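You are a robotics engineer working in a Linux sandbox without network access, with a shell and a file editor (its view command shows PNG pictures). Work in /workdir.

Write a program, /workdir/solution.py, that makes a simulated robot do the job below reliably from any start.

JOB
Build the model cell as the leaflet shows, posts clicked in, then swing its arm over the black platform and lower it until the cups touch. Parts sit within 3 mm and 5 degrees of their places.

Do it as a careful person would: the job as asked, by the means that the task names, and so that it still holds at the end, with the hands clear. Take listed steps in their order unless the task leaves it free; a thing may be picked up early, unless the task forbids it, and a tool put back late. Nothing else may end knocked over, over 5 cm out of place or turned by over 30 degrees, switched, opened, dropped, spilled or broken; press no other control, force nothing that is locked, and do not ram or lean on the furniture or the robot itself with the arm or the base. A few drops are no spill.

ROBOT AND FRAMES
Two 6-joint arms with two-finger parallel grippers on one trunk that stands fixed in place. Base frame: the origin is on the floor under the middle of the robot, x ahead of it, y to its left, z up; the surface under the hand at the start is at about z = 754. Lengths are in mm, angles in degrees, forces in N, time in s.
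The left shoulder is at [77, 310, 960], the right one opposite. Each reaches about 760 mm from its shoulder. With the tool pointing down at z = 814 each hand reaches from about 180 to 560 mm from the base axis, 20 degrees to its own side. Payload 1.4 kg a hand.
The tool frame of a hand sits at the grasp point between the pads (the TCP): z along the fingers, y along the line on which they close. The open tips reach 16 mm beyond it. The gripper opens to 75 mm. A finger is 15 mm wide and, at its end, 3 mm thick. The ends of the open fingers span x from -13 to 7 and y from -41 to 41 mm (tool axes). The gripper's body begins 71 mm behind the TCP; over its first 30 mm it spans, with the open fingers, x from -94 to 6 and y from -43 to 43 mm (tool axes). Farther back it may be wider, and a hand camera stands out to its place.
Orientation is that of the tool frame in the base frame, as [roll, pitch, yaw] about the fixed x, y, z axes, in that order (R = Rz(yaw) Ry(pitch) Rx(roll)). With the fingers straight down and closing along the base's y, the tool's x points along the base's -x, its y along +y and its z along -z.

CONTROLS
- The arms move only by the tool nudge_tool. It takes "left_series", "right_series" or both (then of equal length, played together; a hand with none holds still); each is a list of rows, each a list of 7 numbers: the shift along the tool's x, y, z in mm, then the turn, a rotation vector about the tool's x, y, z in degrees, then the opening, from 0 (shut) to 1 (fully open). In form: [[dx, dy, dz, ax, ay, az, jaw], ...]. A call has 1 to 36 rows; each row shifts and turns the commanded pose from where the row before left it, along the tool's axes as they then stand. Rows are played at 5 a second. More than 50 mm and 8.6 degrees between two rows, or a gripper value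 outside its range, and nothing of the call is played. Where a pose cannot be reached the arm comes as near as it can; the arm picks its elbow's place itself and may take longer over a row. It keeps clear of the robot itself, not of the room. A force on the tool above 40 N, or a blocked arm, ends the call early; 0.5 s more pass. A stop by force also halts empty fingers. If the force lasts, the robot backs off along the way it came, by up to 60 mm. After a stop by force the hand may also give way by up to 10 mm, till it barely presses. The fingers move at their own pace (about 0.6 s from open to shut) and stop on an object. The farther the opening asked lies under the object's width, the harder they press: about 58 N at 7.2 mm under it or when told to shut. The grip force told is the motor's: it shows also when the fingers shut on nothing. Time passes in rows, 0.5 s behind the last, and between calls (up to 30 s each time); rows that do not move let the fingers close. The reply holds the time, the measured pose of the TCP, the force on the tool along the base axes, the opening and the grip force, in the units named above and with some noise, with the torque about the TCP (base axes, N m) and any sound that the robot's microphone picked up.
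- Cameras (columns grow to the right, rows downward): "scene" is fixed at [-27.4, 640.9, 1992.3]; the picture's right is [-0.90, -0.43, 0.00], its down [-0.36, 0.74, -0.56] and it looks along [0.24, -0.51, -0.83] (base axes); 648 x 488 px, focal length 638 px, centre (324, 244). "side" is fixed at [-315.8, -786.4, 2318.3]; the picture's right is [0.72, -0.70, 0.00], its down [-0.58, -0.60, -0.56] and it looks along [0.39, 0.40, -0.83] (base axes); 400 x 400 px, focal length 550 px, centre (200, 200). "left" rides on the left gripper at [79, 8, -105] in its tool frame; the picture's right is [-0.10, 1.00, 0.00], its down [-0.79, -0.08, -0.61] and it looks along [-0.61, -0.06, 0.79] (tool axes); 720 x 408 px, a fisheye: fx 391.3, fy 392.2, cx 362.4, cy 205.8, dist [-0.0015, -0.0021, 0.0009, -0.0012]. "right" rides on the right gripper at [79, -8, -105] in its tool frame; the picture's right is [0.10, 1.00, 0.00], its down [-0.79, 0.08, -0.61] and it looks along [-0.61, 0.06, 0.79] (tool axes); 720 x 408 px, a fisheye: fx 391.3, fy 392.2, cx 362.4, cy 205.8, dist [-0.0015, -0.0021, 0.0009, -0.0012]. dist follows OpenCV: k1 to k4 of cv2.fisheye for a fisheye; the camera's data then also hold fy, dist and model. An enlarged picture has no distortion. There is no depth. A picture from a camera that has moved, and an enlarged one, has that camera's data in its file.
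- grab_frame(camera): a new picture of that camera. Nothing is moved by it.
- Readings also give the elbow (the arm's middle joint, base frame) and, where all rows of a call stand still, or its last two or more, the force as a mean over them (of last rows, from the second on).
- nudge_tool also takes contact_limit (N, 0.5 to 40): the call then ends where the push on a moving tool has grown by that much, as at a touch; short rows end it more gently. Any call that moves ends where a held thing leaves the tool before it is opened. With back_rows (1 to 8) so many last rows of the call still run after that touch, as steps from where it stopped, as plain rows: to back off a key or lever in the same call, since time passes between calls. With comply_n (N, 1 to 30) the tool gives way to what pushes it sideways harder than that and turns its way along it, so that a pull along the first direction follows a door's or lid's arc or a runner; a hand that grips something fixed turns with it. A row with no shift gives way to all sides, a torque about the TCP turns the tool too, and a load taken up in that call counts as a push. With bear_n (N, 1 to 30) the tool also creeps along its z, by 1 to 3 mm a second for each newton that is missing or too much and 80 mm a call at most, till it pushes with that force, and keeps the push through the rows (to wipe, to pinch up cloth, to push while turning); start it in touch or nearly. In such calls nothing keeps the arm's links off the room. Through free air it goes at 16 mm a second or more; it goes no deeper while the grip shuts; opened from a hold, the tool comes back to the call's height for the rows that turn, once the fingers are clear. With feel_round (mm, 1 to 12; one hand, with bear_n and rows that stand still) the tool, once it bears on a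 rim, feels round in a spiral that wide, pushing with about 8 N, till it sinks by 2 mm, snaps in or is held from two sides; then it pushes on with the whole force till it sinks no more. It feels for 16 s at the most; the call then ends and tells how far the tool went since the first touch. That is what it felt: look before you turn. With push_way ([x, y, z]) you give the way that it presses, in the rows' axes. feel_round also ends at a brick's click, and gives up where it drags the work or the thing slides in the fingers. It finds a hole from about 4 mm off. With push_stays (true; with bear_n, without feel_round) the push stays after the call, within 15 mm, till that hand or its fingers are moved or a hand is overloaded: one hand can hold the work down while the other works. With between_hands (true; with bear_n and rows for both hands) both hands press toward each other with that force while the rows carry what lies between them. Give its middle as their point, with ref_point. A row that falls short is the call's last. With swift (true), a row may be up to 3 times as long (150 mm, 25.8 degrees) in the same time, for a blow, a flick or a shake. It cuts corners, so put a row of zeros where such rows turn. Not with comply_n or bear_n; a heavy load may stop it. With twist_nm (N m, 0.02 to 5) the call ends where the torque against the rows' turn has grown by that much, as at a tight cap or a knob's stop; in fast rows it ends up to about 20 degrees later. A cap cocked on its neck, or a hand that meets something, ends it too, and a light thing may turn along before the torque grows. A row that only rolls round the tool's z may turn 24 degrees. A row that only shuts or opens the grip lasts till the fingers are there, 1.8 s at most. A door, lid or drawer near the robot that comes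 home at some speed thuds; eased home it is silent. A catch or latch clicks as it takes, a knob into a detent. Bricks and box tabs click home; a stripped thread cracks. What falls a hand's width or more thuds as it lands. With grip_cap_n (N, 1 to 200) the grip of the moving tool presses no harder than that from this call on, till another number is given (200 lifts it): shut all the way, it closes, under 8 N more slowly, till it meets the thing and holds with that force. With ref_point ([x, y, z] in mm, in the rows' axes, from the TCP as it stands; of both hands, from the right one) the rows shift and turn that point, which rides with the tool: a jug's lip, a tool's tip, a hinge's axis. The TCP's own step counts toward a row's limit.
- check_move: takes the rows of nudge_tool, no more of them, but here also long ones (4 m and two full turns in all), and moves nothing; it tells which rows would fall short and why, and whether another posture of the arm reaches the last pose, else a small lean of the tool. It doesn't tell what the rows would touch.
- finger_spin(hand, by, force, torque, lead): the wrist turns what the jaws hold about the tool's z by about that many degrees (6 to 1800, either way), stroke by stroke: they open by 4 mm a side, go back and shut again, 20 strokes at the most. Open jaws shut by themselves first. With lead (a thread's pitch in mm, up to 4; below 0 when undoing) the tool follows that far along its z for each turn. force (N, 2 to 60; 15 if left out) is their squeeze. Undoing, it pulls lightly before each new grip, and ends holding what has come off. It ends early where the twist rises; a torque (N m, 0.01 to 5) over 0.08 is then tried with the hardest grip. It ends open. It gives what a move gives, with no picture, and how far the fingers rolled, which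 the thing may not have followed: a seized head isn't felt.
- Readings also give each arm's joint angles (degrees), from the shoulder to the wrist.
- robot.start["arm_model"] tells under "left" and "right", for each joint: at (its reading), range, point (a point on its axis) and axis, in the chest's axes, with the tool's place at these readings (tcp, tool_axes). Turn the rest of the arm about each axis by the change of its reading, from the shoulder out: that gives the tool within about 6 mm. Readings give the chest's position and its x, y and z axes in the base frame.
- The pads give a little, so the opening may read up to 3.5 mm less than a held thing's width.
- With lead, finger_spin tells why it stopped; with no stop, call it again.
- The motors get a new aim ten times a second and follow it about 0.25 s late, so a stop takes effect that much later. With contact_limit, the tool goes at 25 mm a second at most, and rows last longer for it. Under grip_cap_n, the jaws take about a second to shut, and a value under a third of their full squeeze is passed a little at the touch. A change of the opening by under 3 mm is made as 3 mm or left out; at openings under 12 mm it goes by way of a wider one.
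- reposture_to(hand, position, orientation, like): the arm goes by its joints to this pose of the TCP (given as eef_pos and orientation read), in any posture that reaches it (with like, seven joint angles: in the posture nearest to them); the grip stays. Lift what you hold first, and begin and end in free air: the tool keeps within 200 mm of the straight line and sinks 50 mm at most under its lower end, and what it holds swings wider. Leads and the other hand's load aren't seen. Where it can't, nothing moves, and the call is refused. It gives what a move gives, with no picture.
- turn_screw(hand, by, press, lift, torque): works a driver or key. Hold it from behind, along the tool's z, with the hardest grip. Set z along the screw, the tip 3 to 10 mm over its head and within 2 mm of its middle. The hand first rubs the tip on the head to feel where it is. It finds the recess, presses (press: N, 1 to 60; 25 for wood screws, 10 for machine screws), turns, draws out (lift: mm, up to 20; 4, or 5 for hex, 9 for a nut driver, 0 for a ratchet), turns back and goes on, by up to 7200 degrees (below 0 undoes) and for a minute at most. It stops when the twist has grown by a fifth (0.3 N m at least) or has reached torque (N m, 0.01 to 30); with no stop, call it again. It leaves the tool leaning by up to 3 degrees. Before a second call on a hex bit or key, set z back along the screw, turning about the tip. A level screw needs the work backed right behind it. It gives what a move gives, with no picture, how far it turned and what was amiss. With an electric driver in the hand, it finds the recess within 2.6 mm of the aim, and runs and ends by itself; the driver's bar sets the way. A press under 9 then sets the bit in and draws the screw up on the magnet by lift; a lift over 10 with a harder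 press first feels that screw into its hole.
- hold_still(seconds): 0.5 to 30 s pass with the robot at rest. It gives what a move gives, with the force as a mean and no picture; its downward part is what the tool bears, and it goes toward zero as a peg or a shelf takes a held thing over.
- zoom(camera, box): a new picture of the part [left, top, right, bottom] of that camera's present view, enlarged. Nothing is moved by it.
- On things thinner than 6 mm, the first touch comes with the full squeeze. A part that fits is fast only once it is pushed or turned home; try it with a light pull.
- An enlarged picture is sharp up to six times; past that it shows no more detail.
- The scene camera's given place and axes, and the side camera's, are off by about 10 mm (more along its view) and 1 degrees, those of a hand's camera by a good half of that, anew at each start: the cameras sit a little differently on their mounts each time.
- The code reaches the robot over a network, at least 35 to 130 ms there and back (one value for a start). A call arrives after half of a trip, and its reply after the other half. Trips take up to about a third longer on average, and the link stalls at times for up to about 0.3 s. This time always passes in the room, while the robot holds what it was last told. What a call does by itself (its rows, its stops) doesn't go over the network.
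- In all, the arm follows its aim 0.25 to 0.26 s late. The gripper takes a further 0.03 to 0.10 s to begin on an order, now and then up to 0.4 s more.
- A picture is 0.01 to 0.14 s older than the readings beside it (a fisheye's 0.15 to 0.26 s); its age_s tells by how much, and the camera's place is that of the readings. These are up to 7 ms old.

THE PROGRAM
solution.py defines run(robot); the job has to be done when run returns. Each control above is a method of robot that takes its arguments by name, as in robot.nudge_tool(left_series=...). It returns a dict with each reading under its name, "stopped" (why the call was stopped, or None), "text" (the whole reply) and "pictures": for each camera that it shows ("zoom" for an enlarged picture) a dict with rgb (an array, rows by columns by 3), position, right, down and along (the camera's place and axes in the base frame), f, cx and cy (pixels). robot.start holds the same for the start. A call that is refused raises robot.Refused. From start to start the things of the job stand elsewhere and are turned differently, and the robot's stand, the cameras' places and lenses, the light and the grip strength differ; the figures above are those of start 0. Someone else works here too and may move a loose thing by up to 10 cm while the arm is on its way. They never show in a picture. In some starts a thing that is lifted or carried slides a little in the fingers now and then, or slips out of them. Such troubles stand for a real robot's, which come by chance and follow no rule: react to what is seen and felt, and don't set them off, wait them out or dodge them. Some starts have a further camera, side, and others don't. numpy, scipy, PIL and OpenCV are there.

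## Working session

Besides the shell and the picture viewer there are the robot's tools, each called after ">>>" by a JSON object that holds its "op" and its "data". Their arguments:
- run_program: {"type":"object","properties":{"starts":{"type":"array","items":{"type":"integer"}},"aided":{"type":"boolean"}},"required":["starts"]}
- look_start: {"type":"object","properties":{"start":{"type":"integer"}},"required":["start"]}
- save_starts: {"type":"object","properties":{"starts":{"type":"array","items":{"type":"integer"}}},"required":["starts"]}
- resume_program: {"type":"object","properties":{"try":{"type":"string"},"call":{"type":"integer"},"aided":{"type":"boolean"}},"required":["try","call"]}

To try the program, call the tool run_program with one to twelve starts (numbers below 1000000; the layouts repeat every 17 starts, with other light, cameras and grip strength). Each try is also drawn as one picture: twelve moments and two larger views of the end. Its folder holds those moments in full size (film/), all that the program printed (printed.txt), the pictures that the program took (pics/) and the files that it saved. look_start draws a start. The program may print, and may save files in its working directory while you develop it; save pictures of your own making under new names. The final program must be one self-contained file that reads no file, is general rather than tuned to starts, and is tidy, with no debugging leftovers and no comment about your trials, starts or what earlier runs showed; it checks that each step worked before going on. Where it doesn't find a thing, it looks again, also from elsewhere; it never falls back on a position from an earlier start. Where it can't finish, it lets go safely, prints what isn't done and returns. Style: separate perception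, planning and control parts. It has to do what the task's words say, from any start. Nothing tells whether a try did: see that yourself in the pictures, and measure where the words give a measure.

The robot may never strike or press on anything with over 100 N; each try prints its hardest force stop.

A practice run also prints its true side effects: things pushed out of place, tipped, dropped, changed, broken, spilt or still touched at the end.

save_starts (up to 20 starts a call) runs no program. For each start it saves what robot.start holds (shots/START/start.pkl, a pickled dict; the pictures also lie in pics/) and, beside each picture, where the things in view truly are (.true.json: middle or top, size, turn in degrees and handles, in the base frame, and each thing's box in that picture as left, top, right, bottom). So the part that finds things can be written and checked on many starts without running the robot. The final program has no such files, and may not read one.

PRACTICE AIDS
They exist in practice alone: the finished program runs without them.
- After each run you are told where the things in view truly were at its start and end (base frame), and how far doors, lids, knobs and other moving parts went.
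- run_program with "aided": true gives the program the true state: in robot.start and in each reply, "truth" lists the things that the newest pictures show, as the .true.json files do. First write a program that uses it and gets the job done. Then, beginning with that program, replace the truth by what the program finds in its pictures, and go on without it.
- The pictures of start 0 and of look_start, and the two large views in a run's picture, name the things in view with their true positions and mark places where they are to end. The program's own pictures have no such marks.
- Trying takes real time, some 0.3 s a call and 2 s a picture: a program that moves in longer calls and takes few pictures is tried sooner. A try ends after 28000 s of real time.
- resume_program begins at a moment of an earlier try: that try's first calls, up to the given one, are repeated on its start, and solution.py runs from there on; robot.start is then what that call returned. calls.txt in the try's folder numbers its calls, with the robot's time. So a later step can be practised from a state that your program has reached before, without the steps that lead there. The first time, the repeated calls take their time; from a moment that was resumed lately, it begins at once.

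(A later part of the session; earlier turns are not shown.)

View /workdir/v/m_053_start135.jpg

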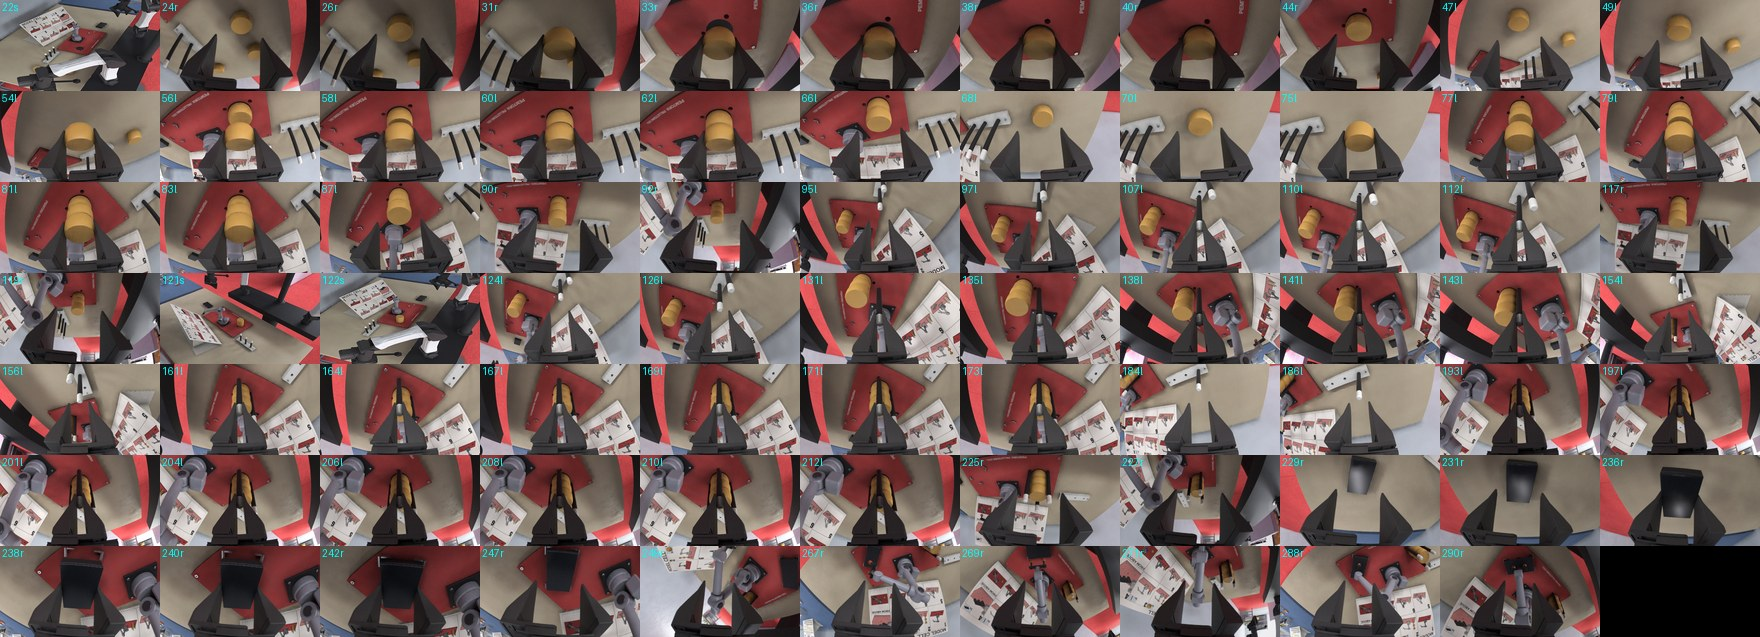

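View /workdir/v/m_053_start138.jpg

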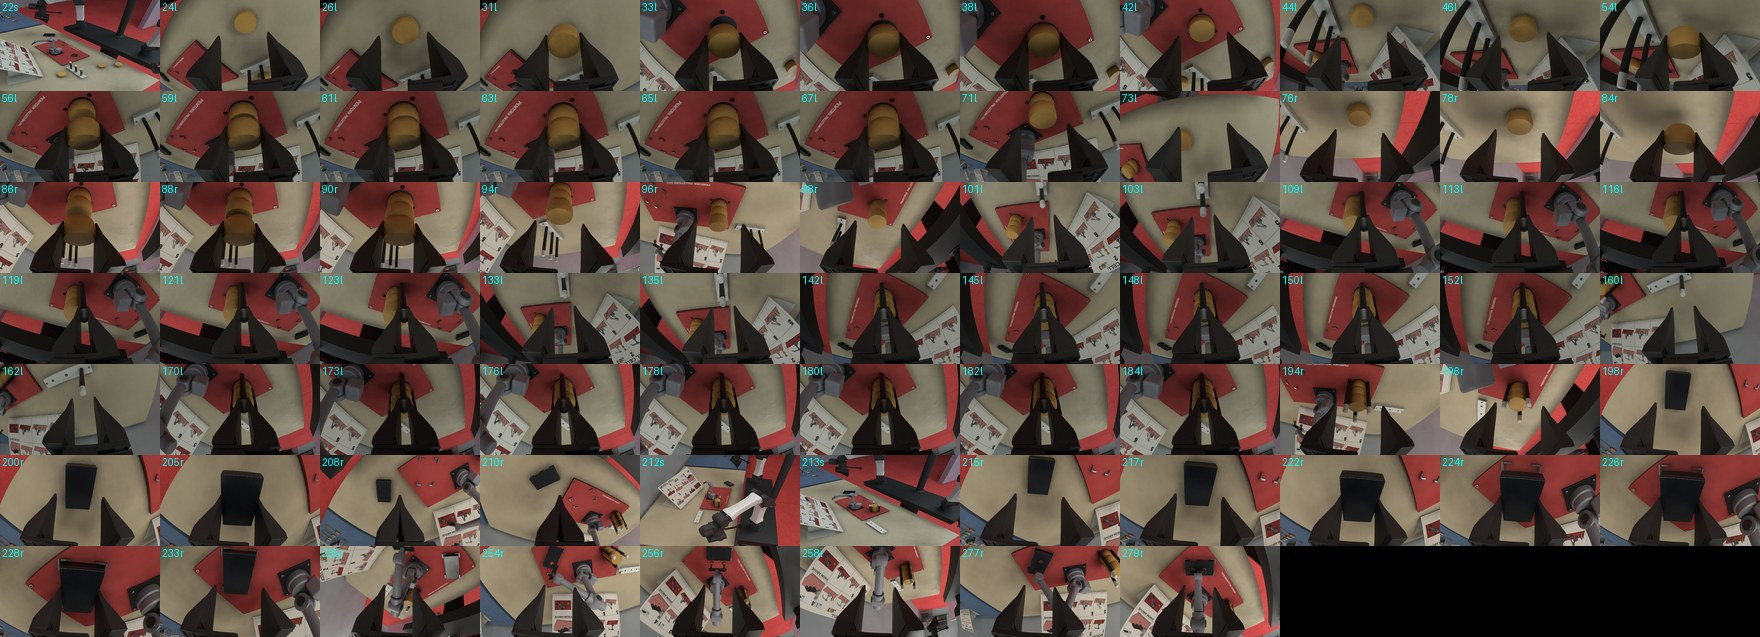

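View /workdir/v/m_053_start143.jpg

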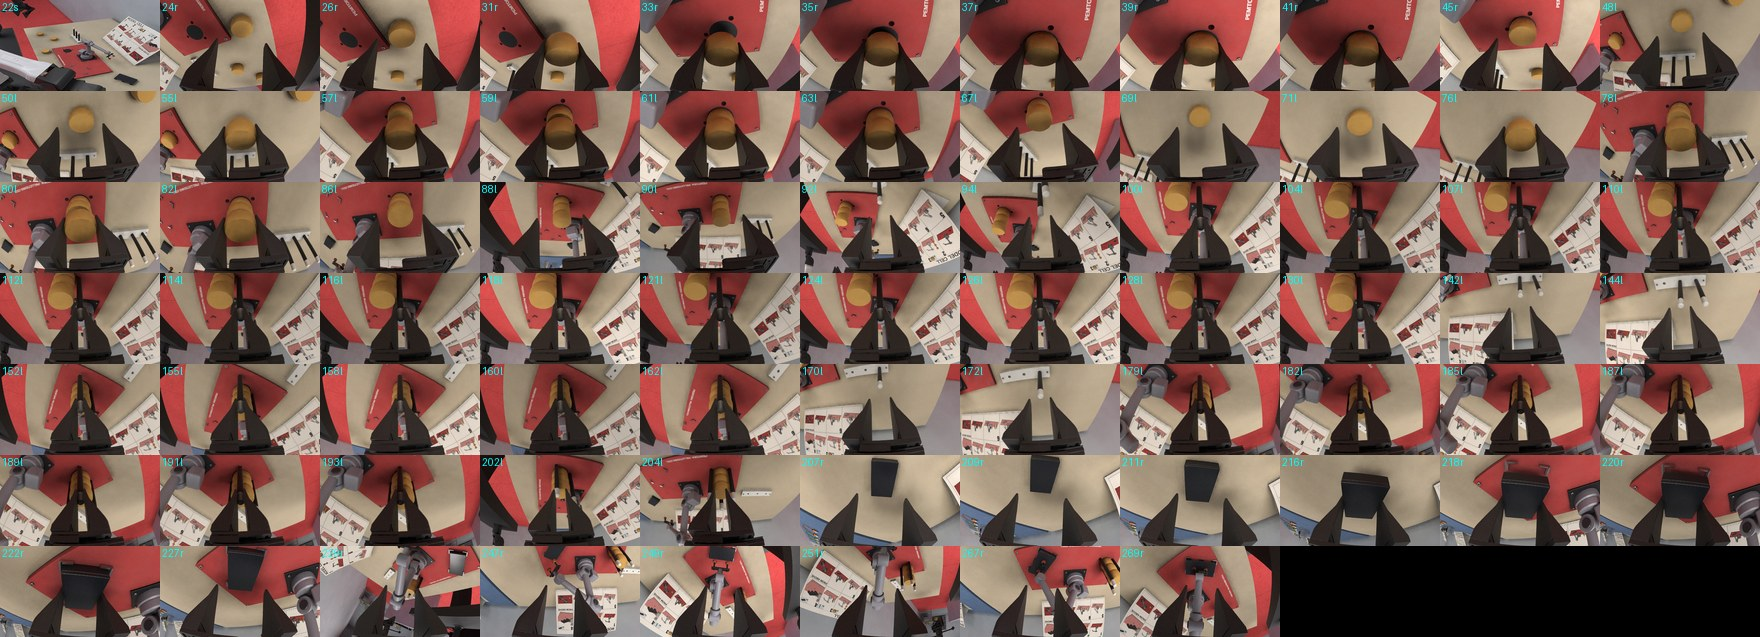

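View /workdir/v/m_053_start144.jpg

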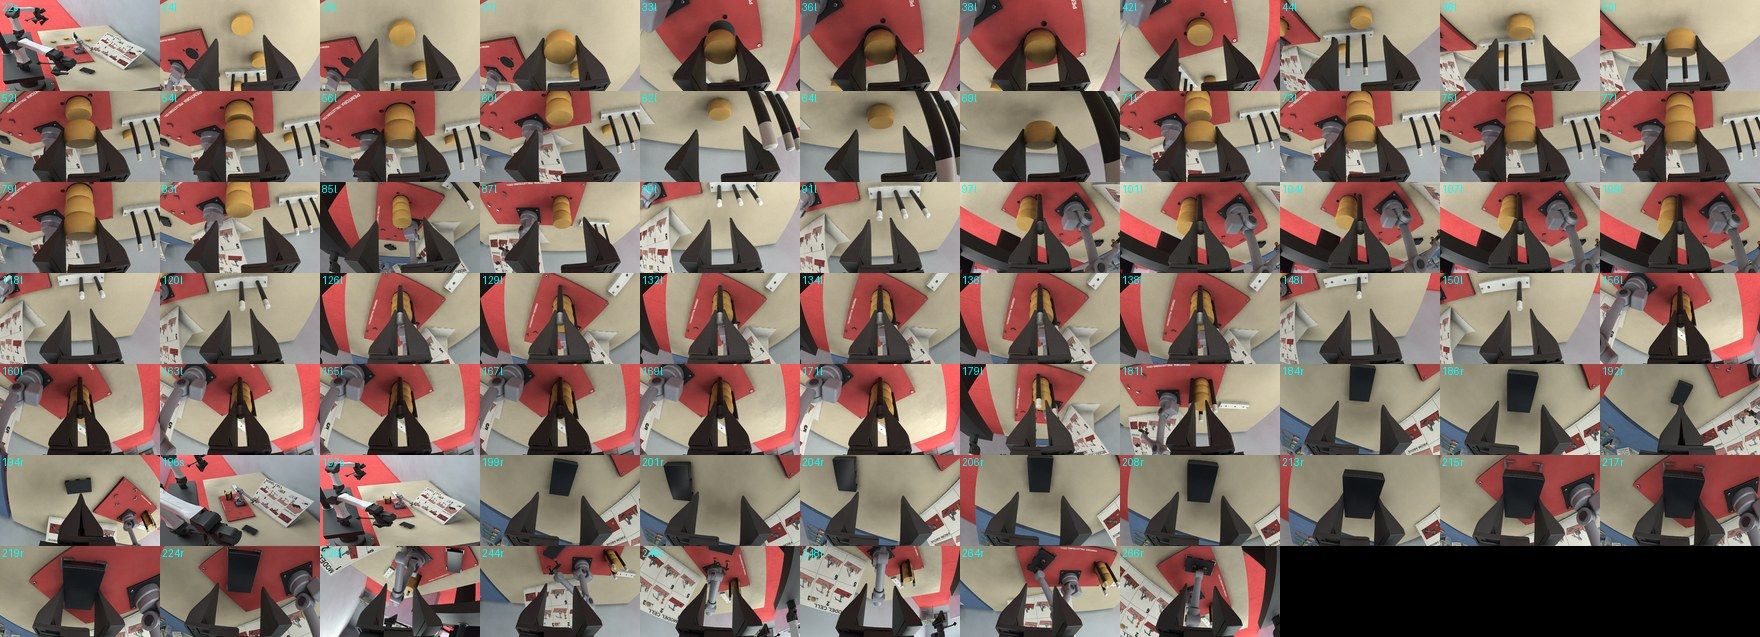

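View /workdir/v/m_053_start142.jpg

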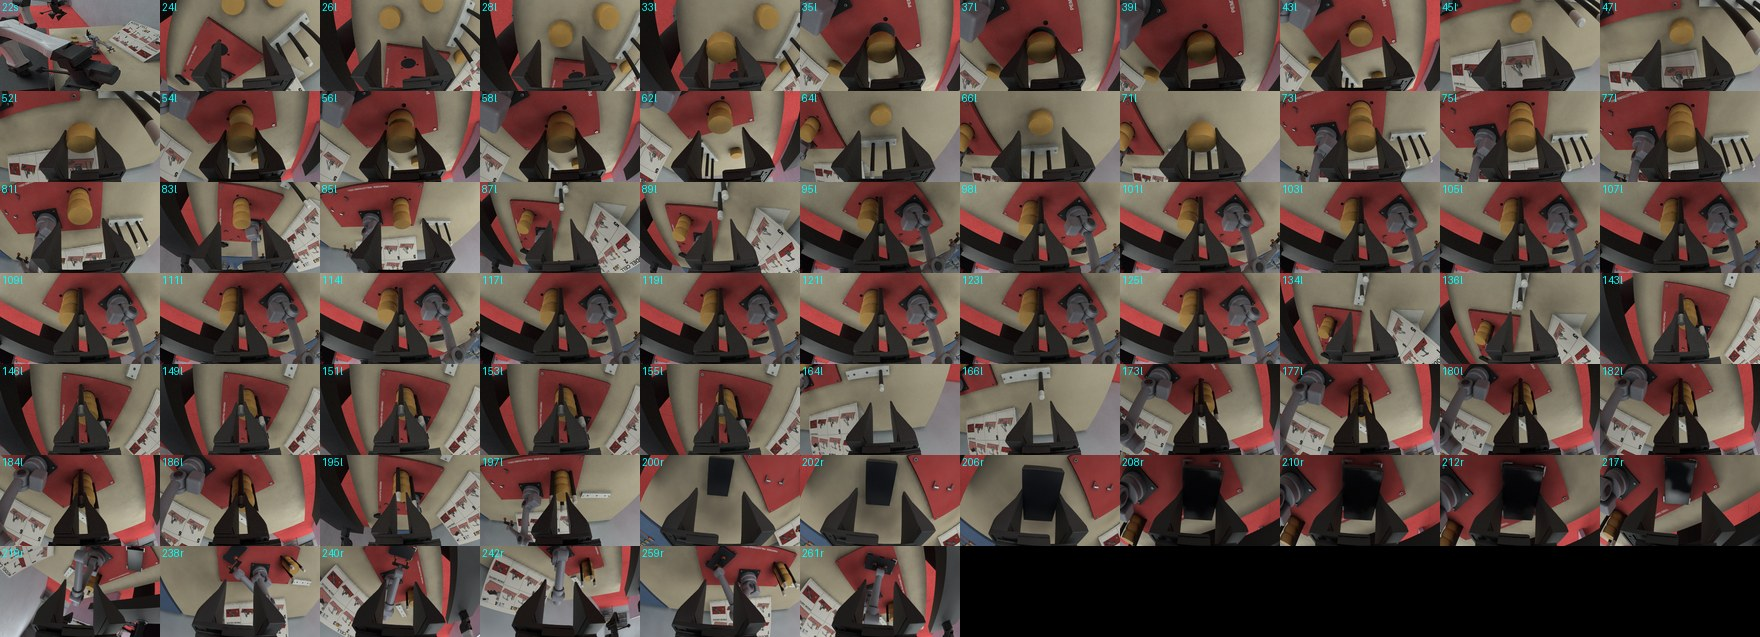

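View /workdir/v/m_053_start139.jpg

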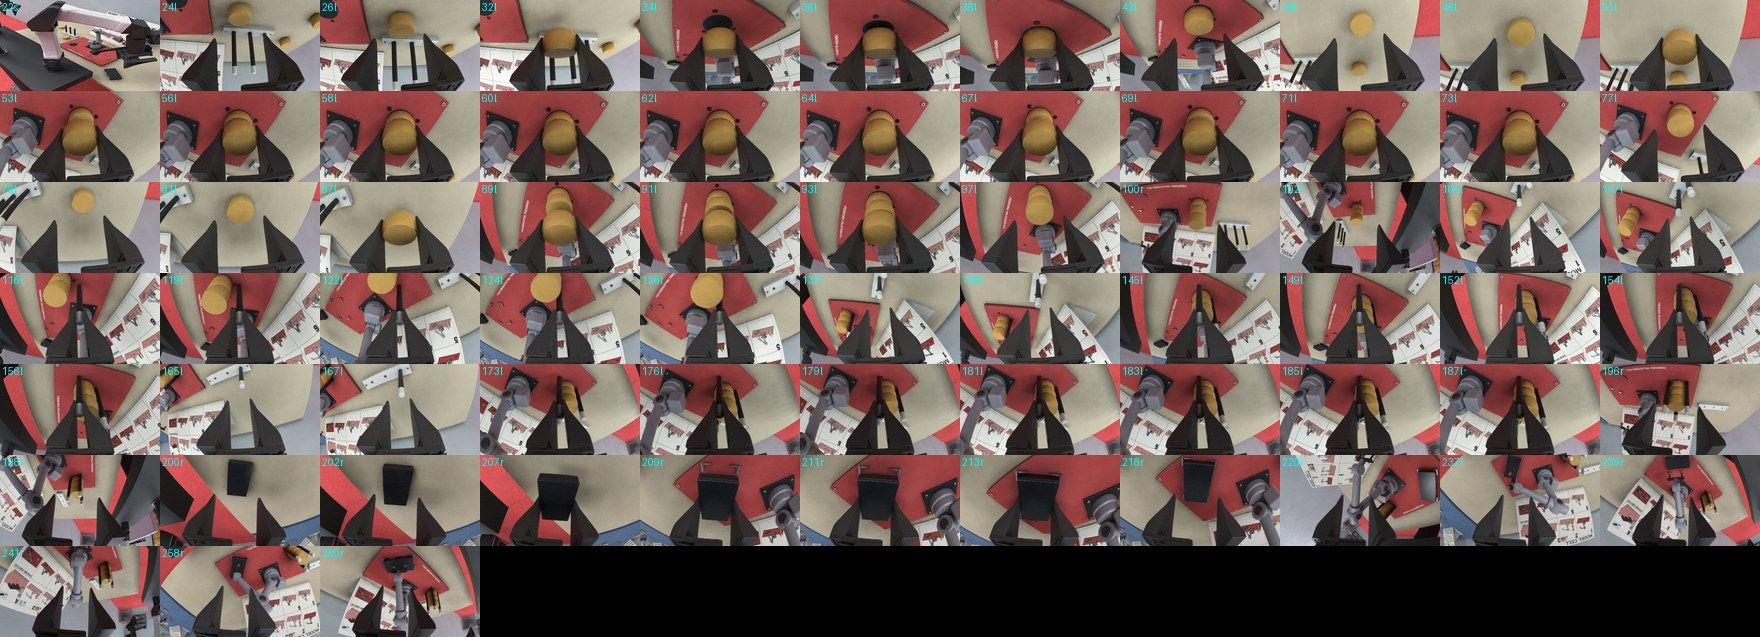

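```bash
cd /workdir && python3 - <<'P'
from PIL import Image
for name,ss in (('a',(133,134,137)),('b',(140,141,145))):
    ims=[Image.open(f'v/m_053_start{s}.jpg') for s in ss]
    im=Image.new('RGB',(ims[0].width,sum(i.height+12 for i in ims)),'white'); y=0
    for i in ims: im.paste(i,(0,y)); y+=i.height+12
    im.save(f'v/all_{name}.jpg',quality=88)
P
sed -n 95,118p runs/053_start135/calls.txt | tr '\n' ';'
```

```text
95 216.0 s grab_frame;96 218.5 s nudge_tool;97 218.6 s grab_frame;98 220.9 s nudge_tool;99 222.6 s nudge_tool;100 224.2 s nudge_tool;101 225.8 s nudge_tool;102 227.4 s nudge_tool;103 228.4 s nudge_tool;104 230.5 s nudge_tool;105 232.4 s nudge_tool;106 234.1 s nudge_tool;107 234.2 s grab_frame;108 236.0 s nudge_tool;109 237.6 s nudge_tool;110 237.7 s grab_frame;111 241.3 s nudge_tool;112 241.4 s grab_frame;113 242.5 s nudge_tool;114 244.1 s nudge_tool;115 248.6 s nudge_tool;116 253.5 s nudge_tool;117 253.6 s grab_frame;118 257.4 s nudge_tool;
```

View /workdir/v/all_a.jpg

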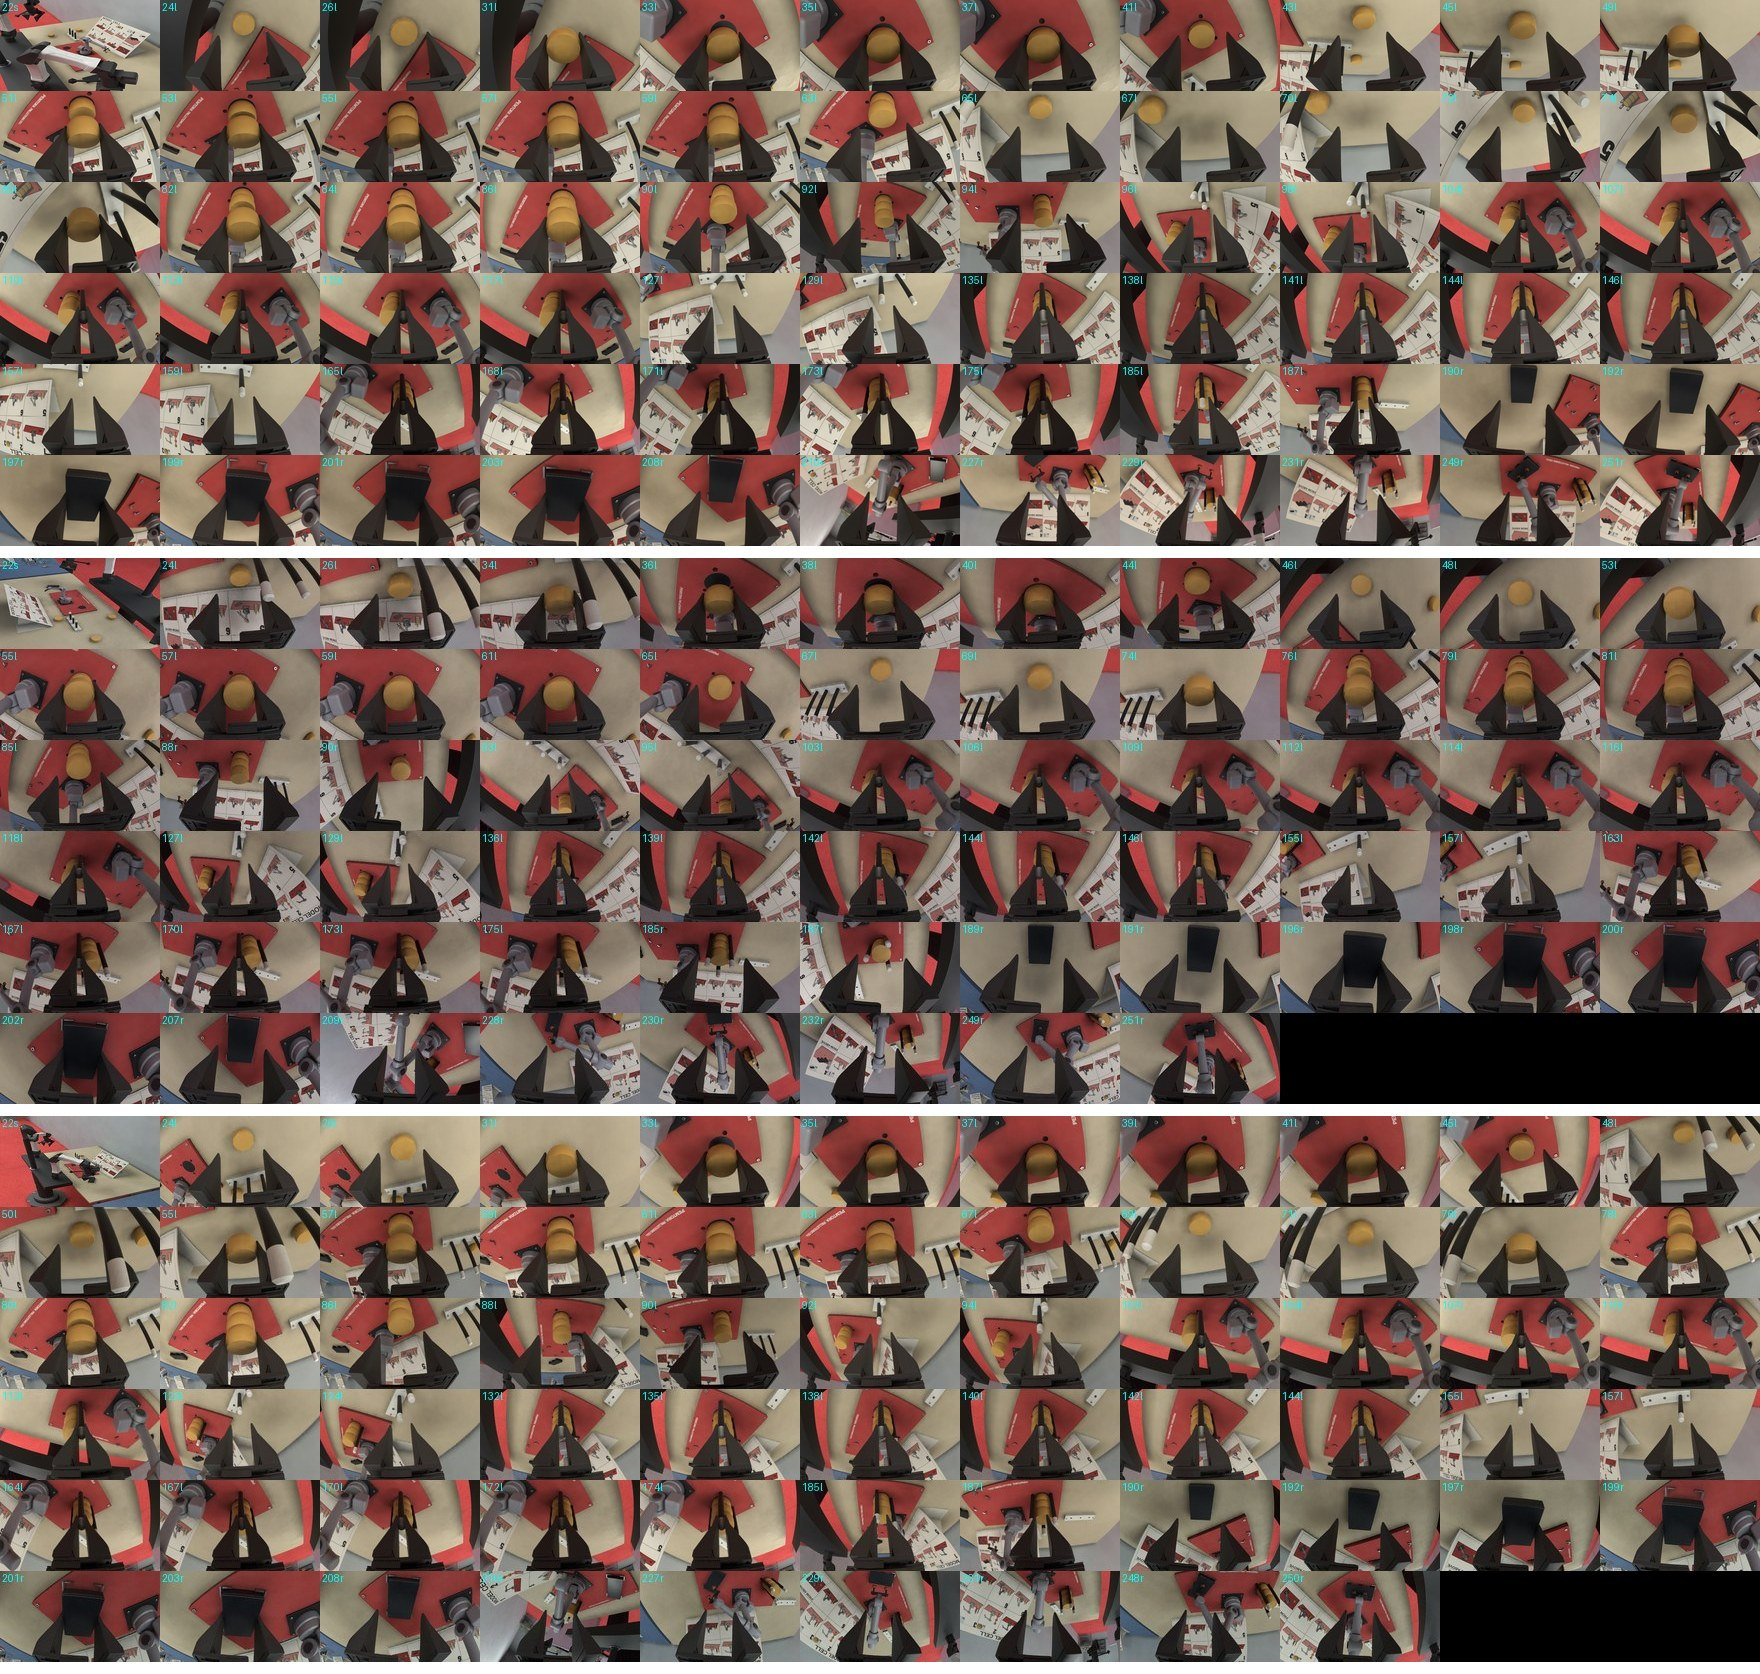

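View /workdir/v/all_b.jpg

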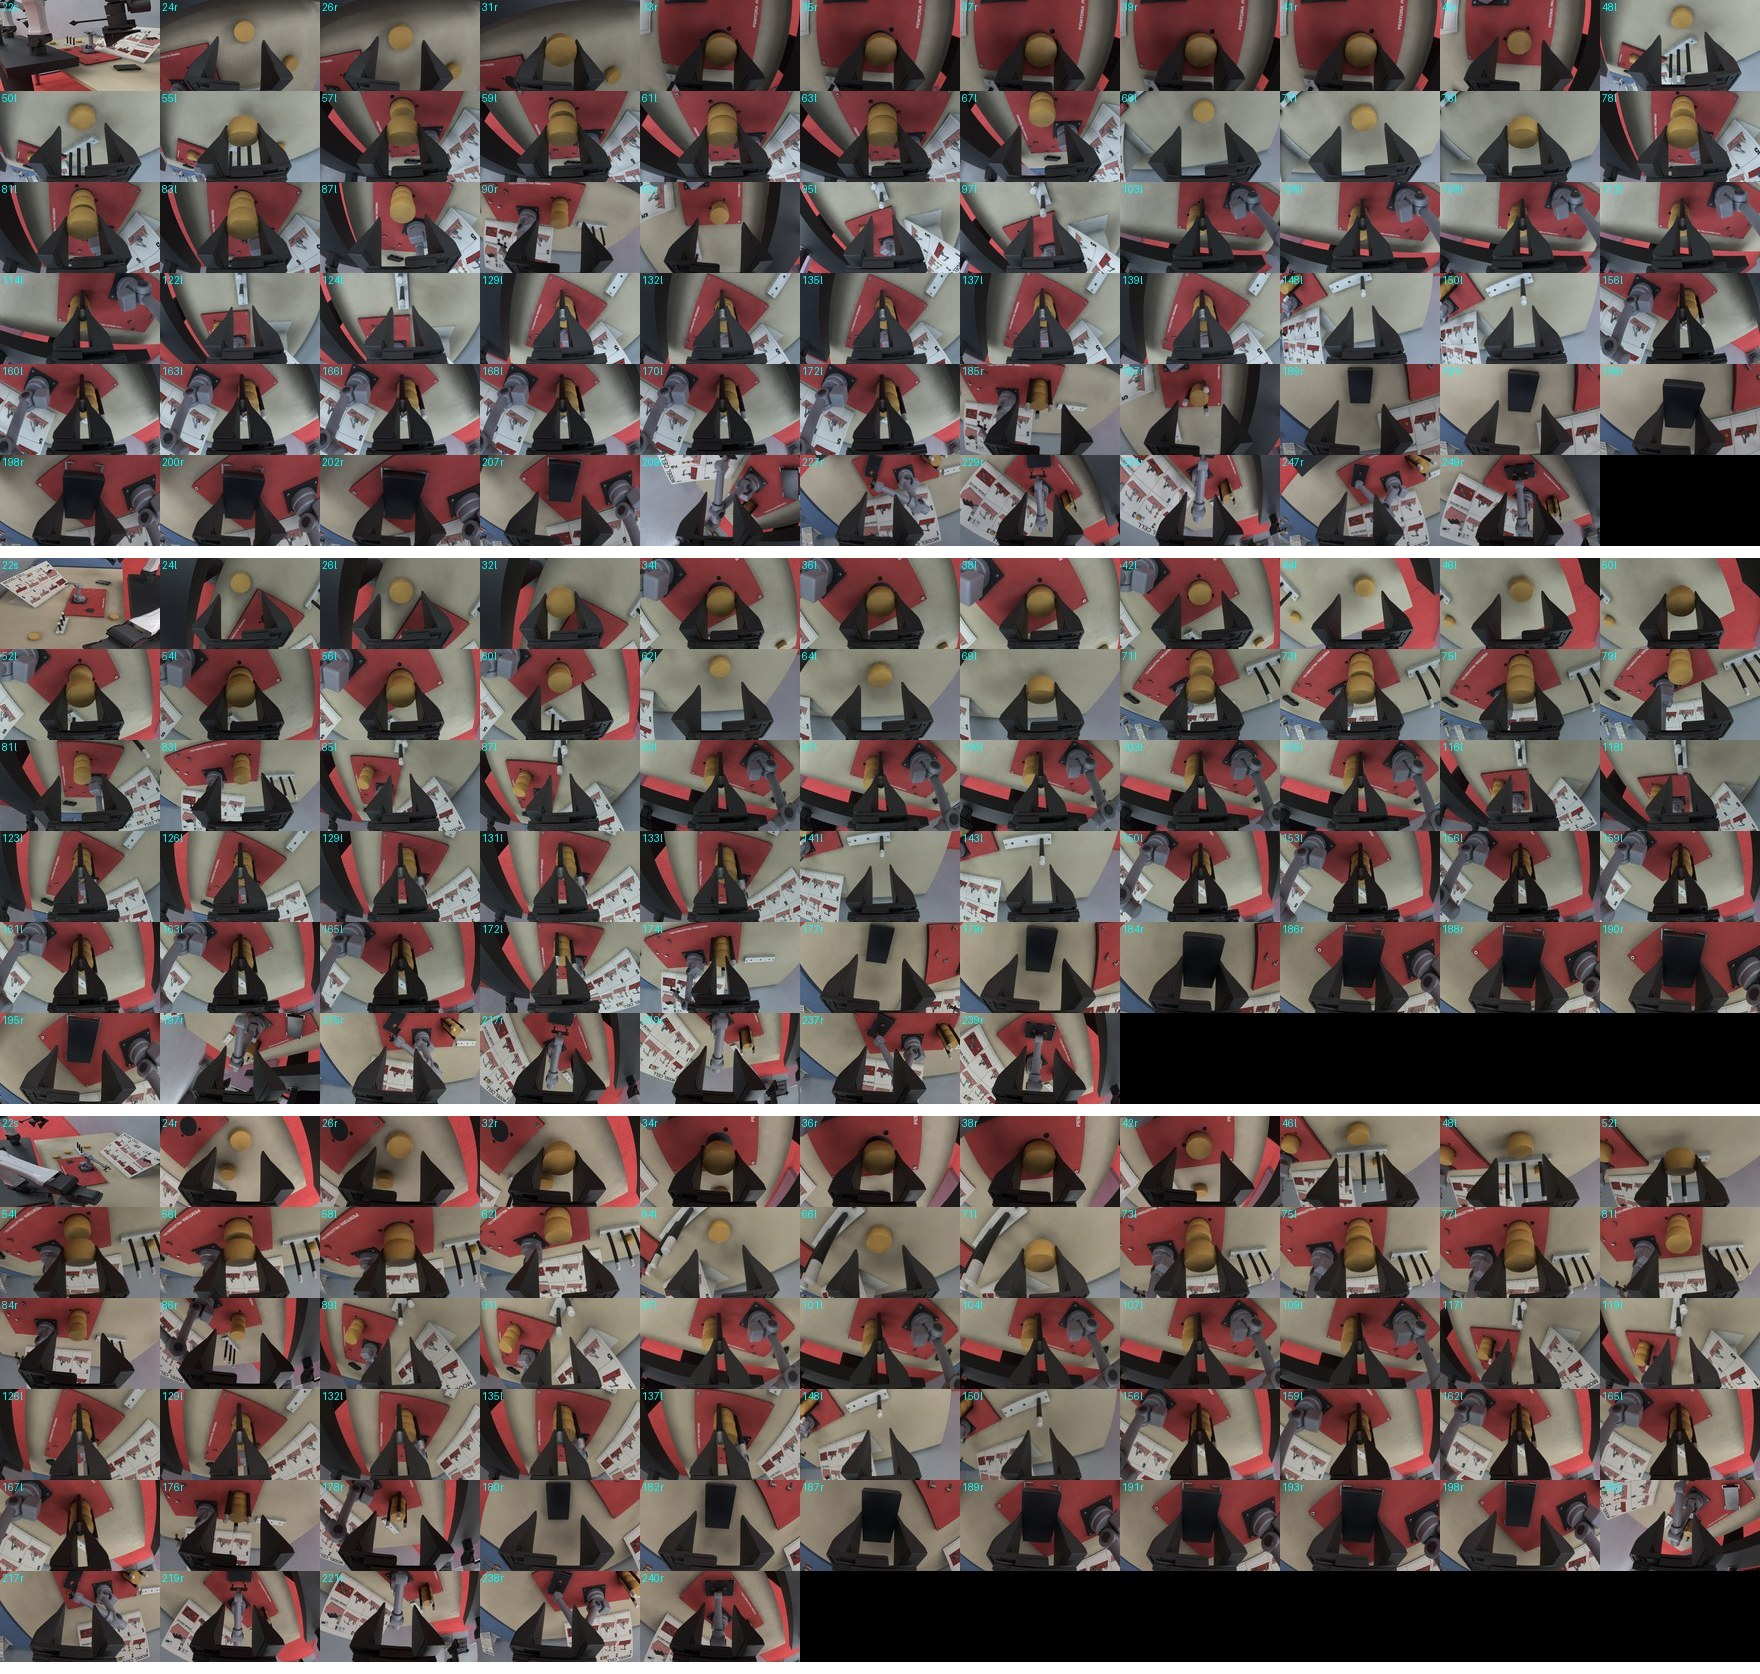

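```bash
cd /workdir && cmp solution.py /tmp/final_053.py
```

```text
(no output)
```

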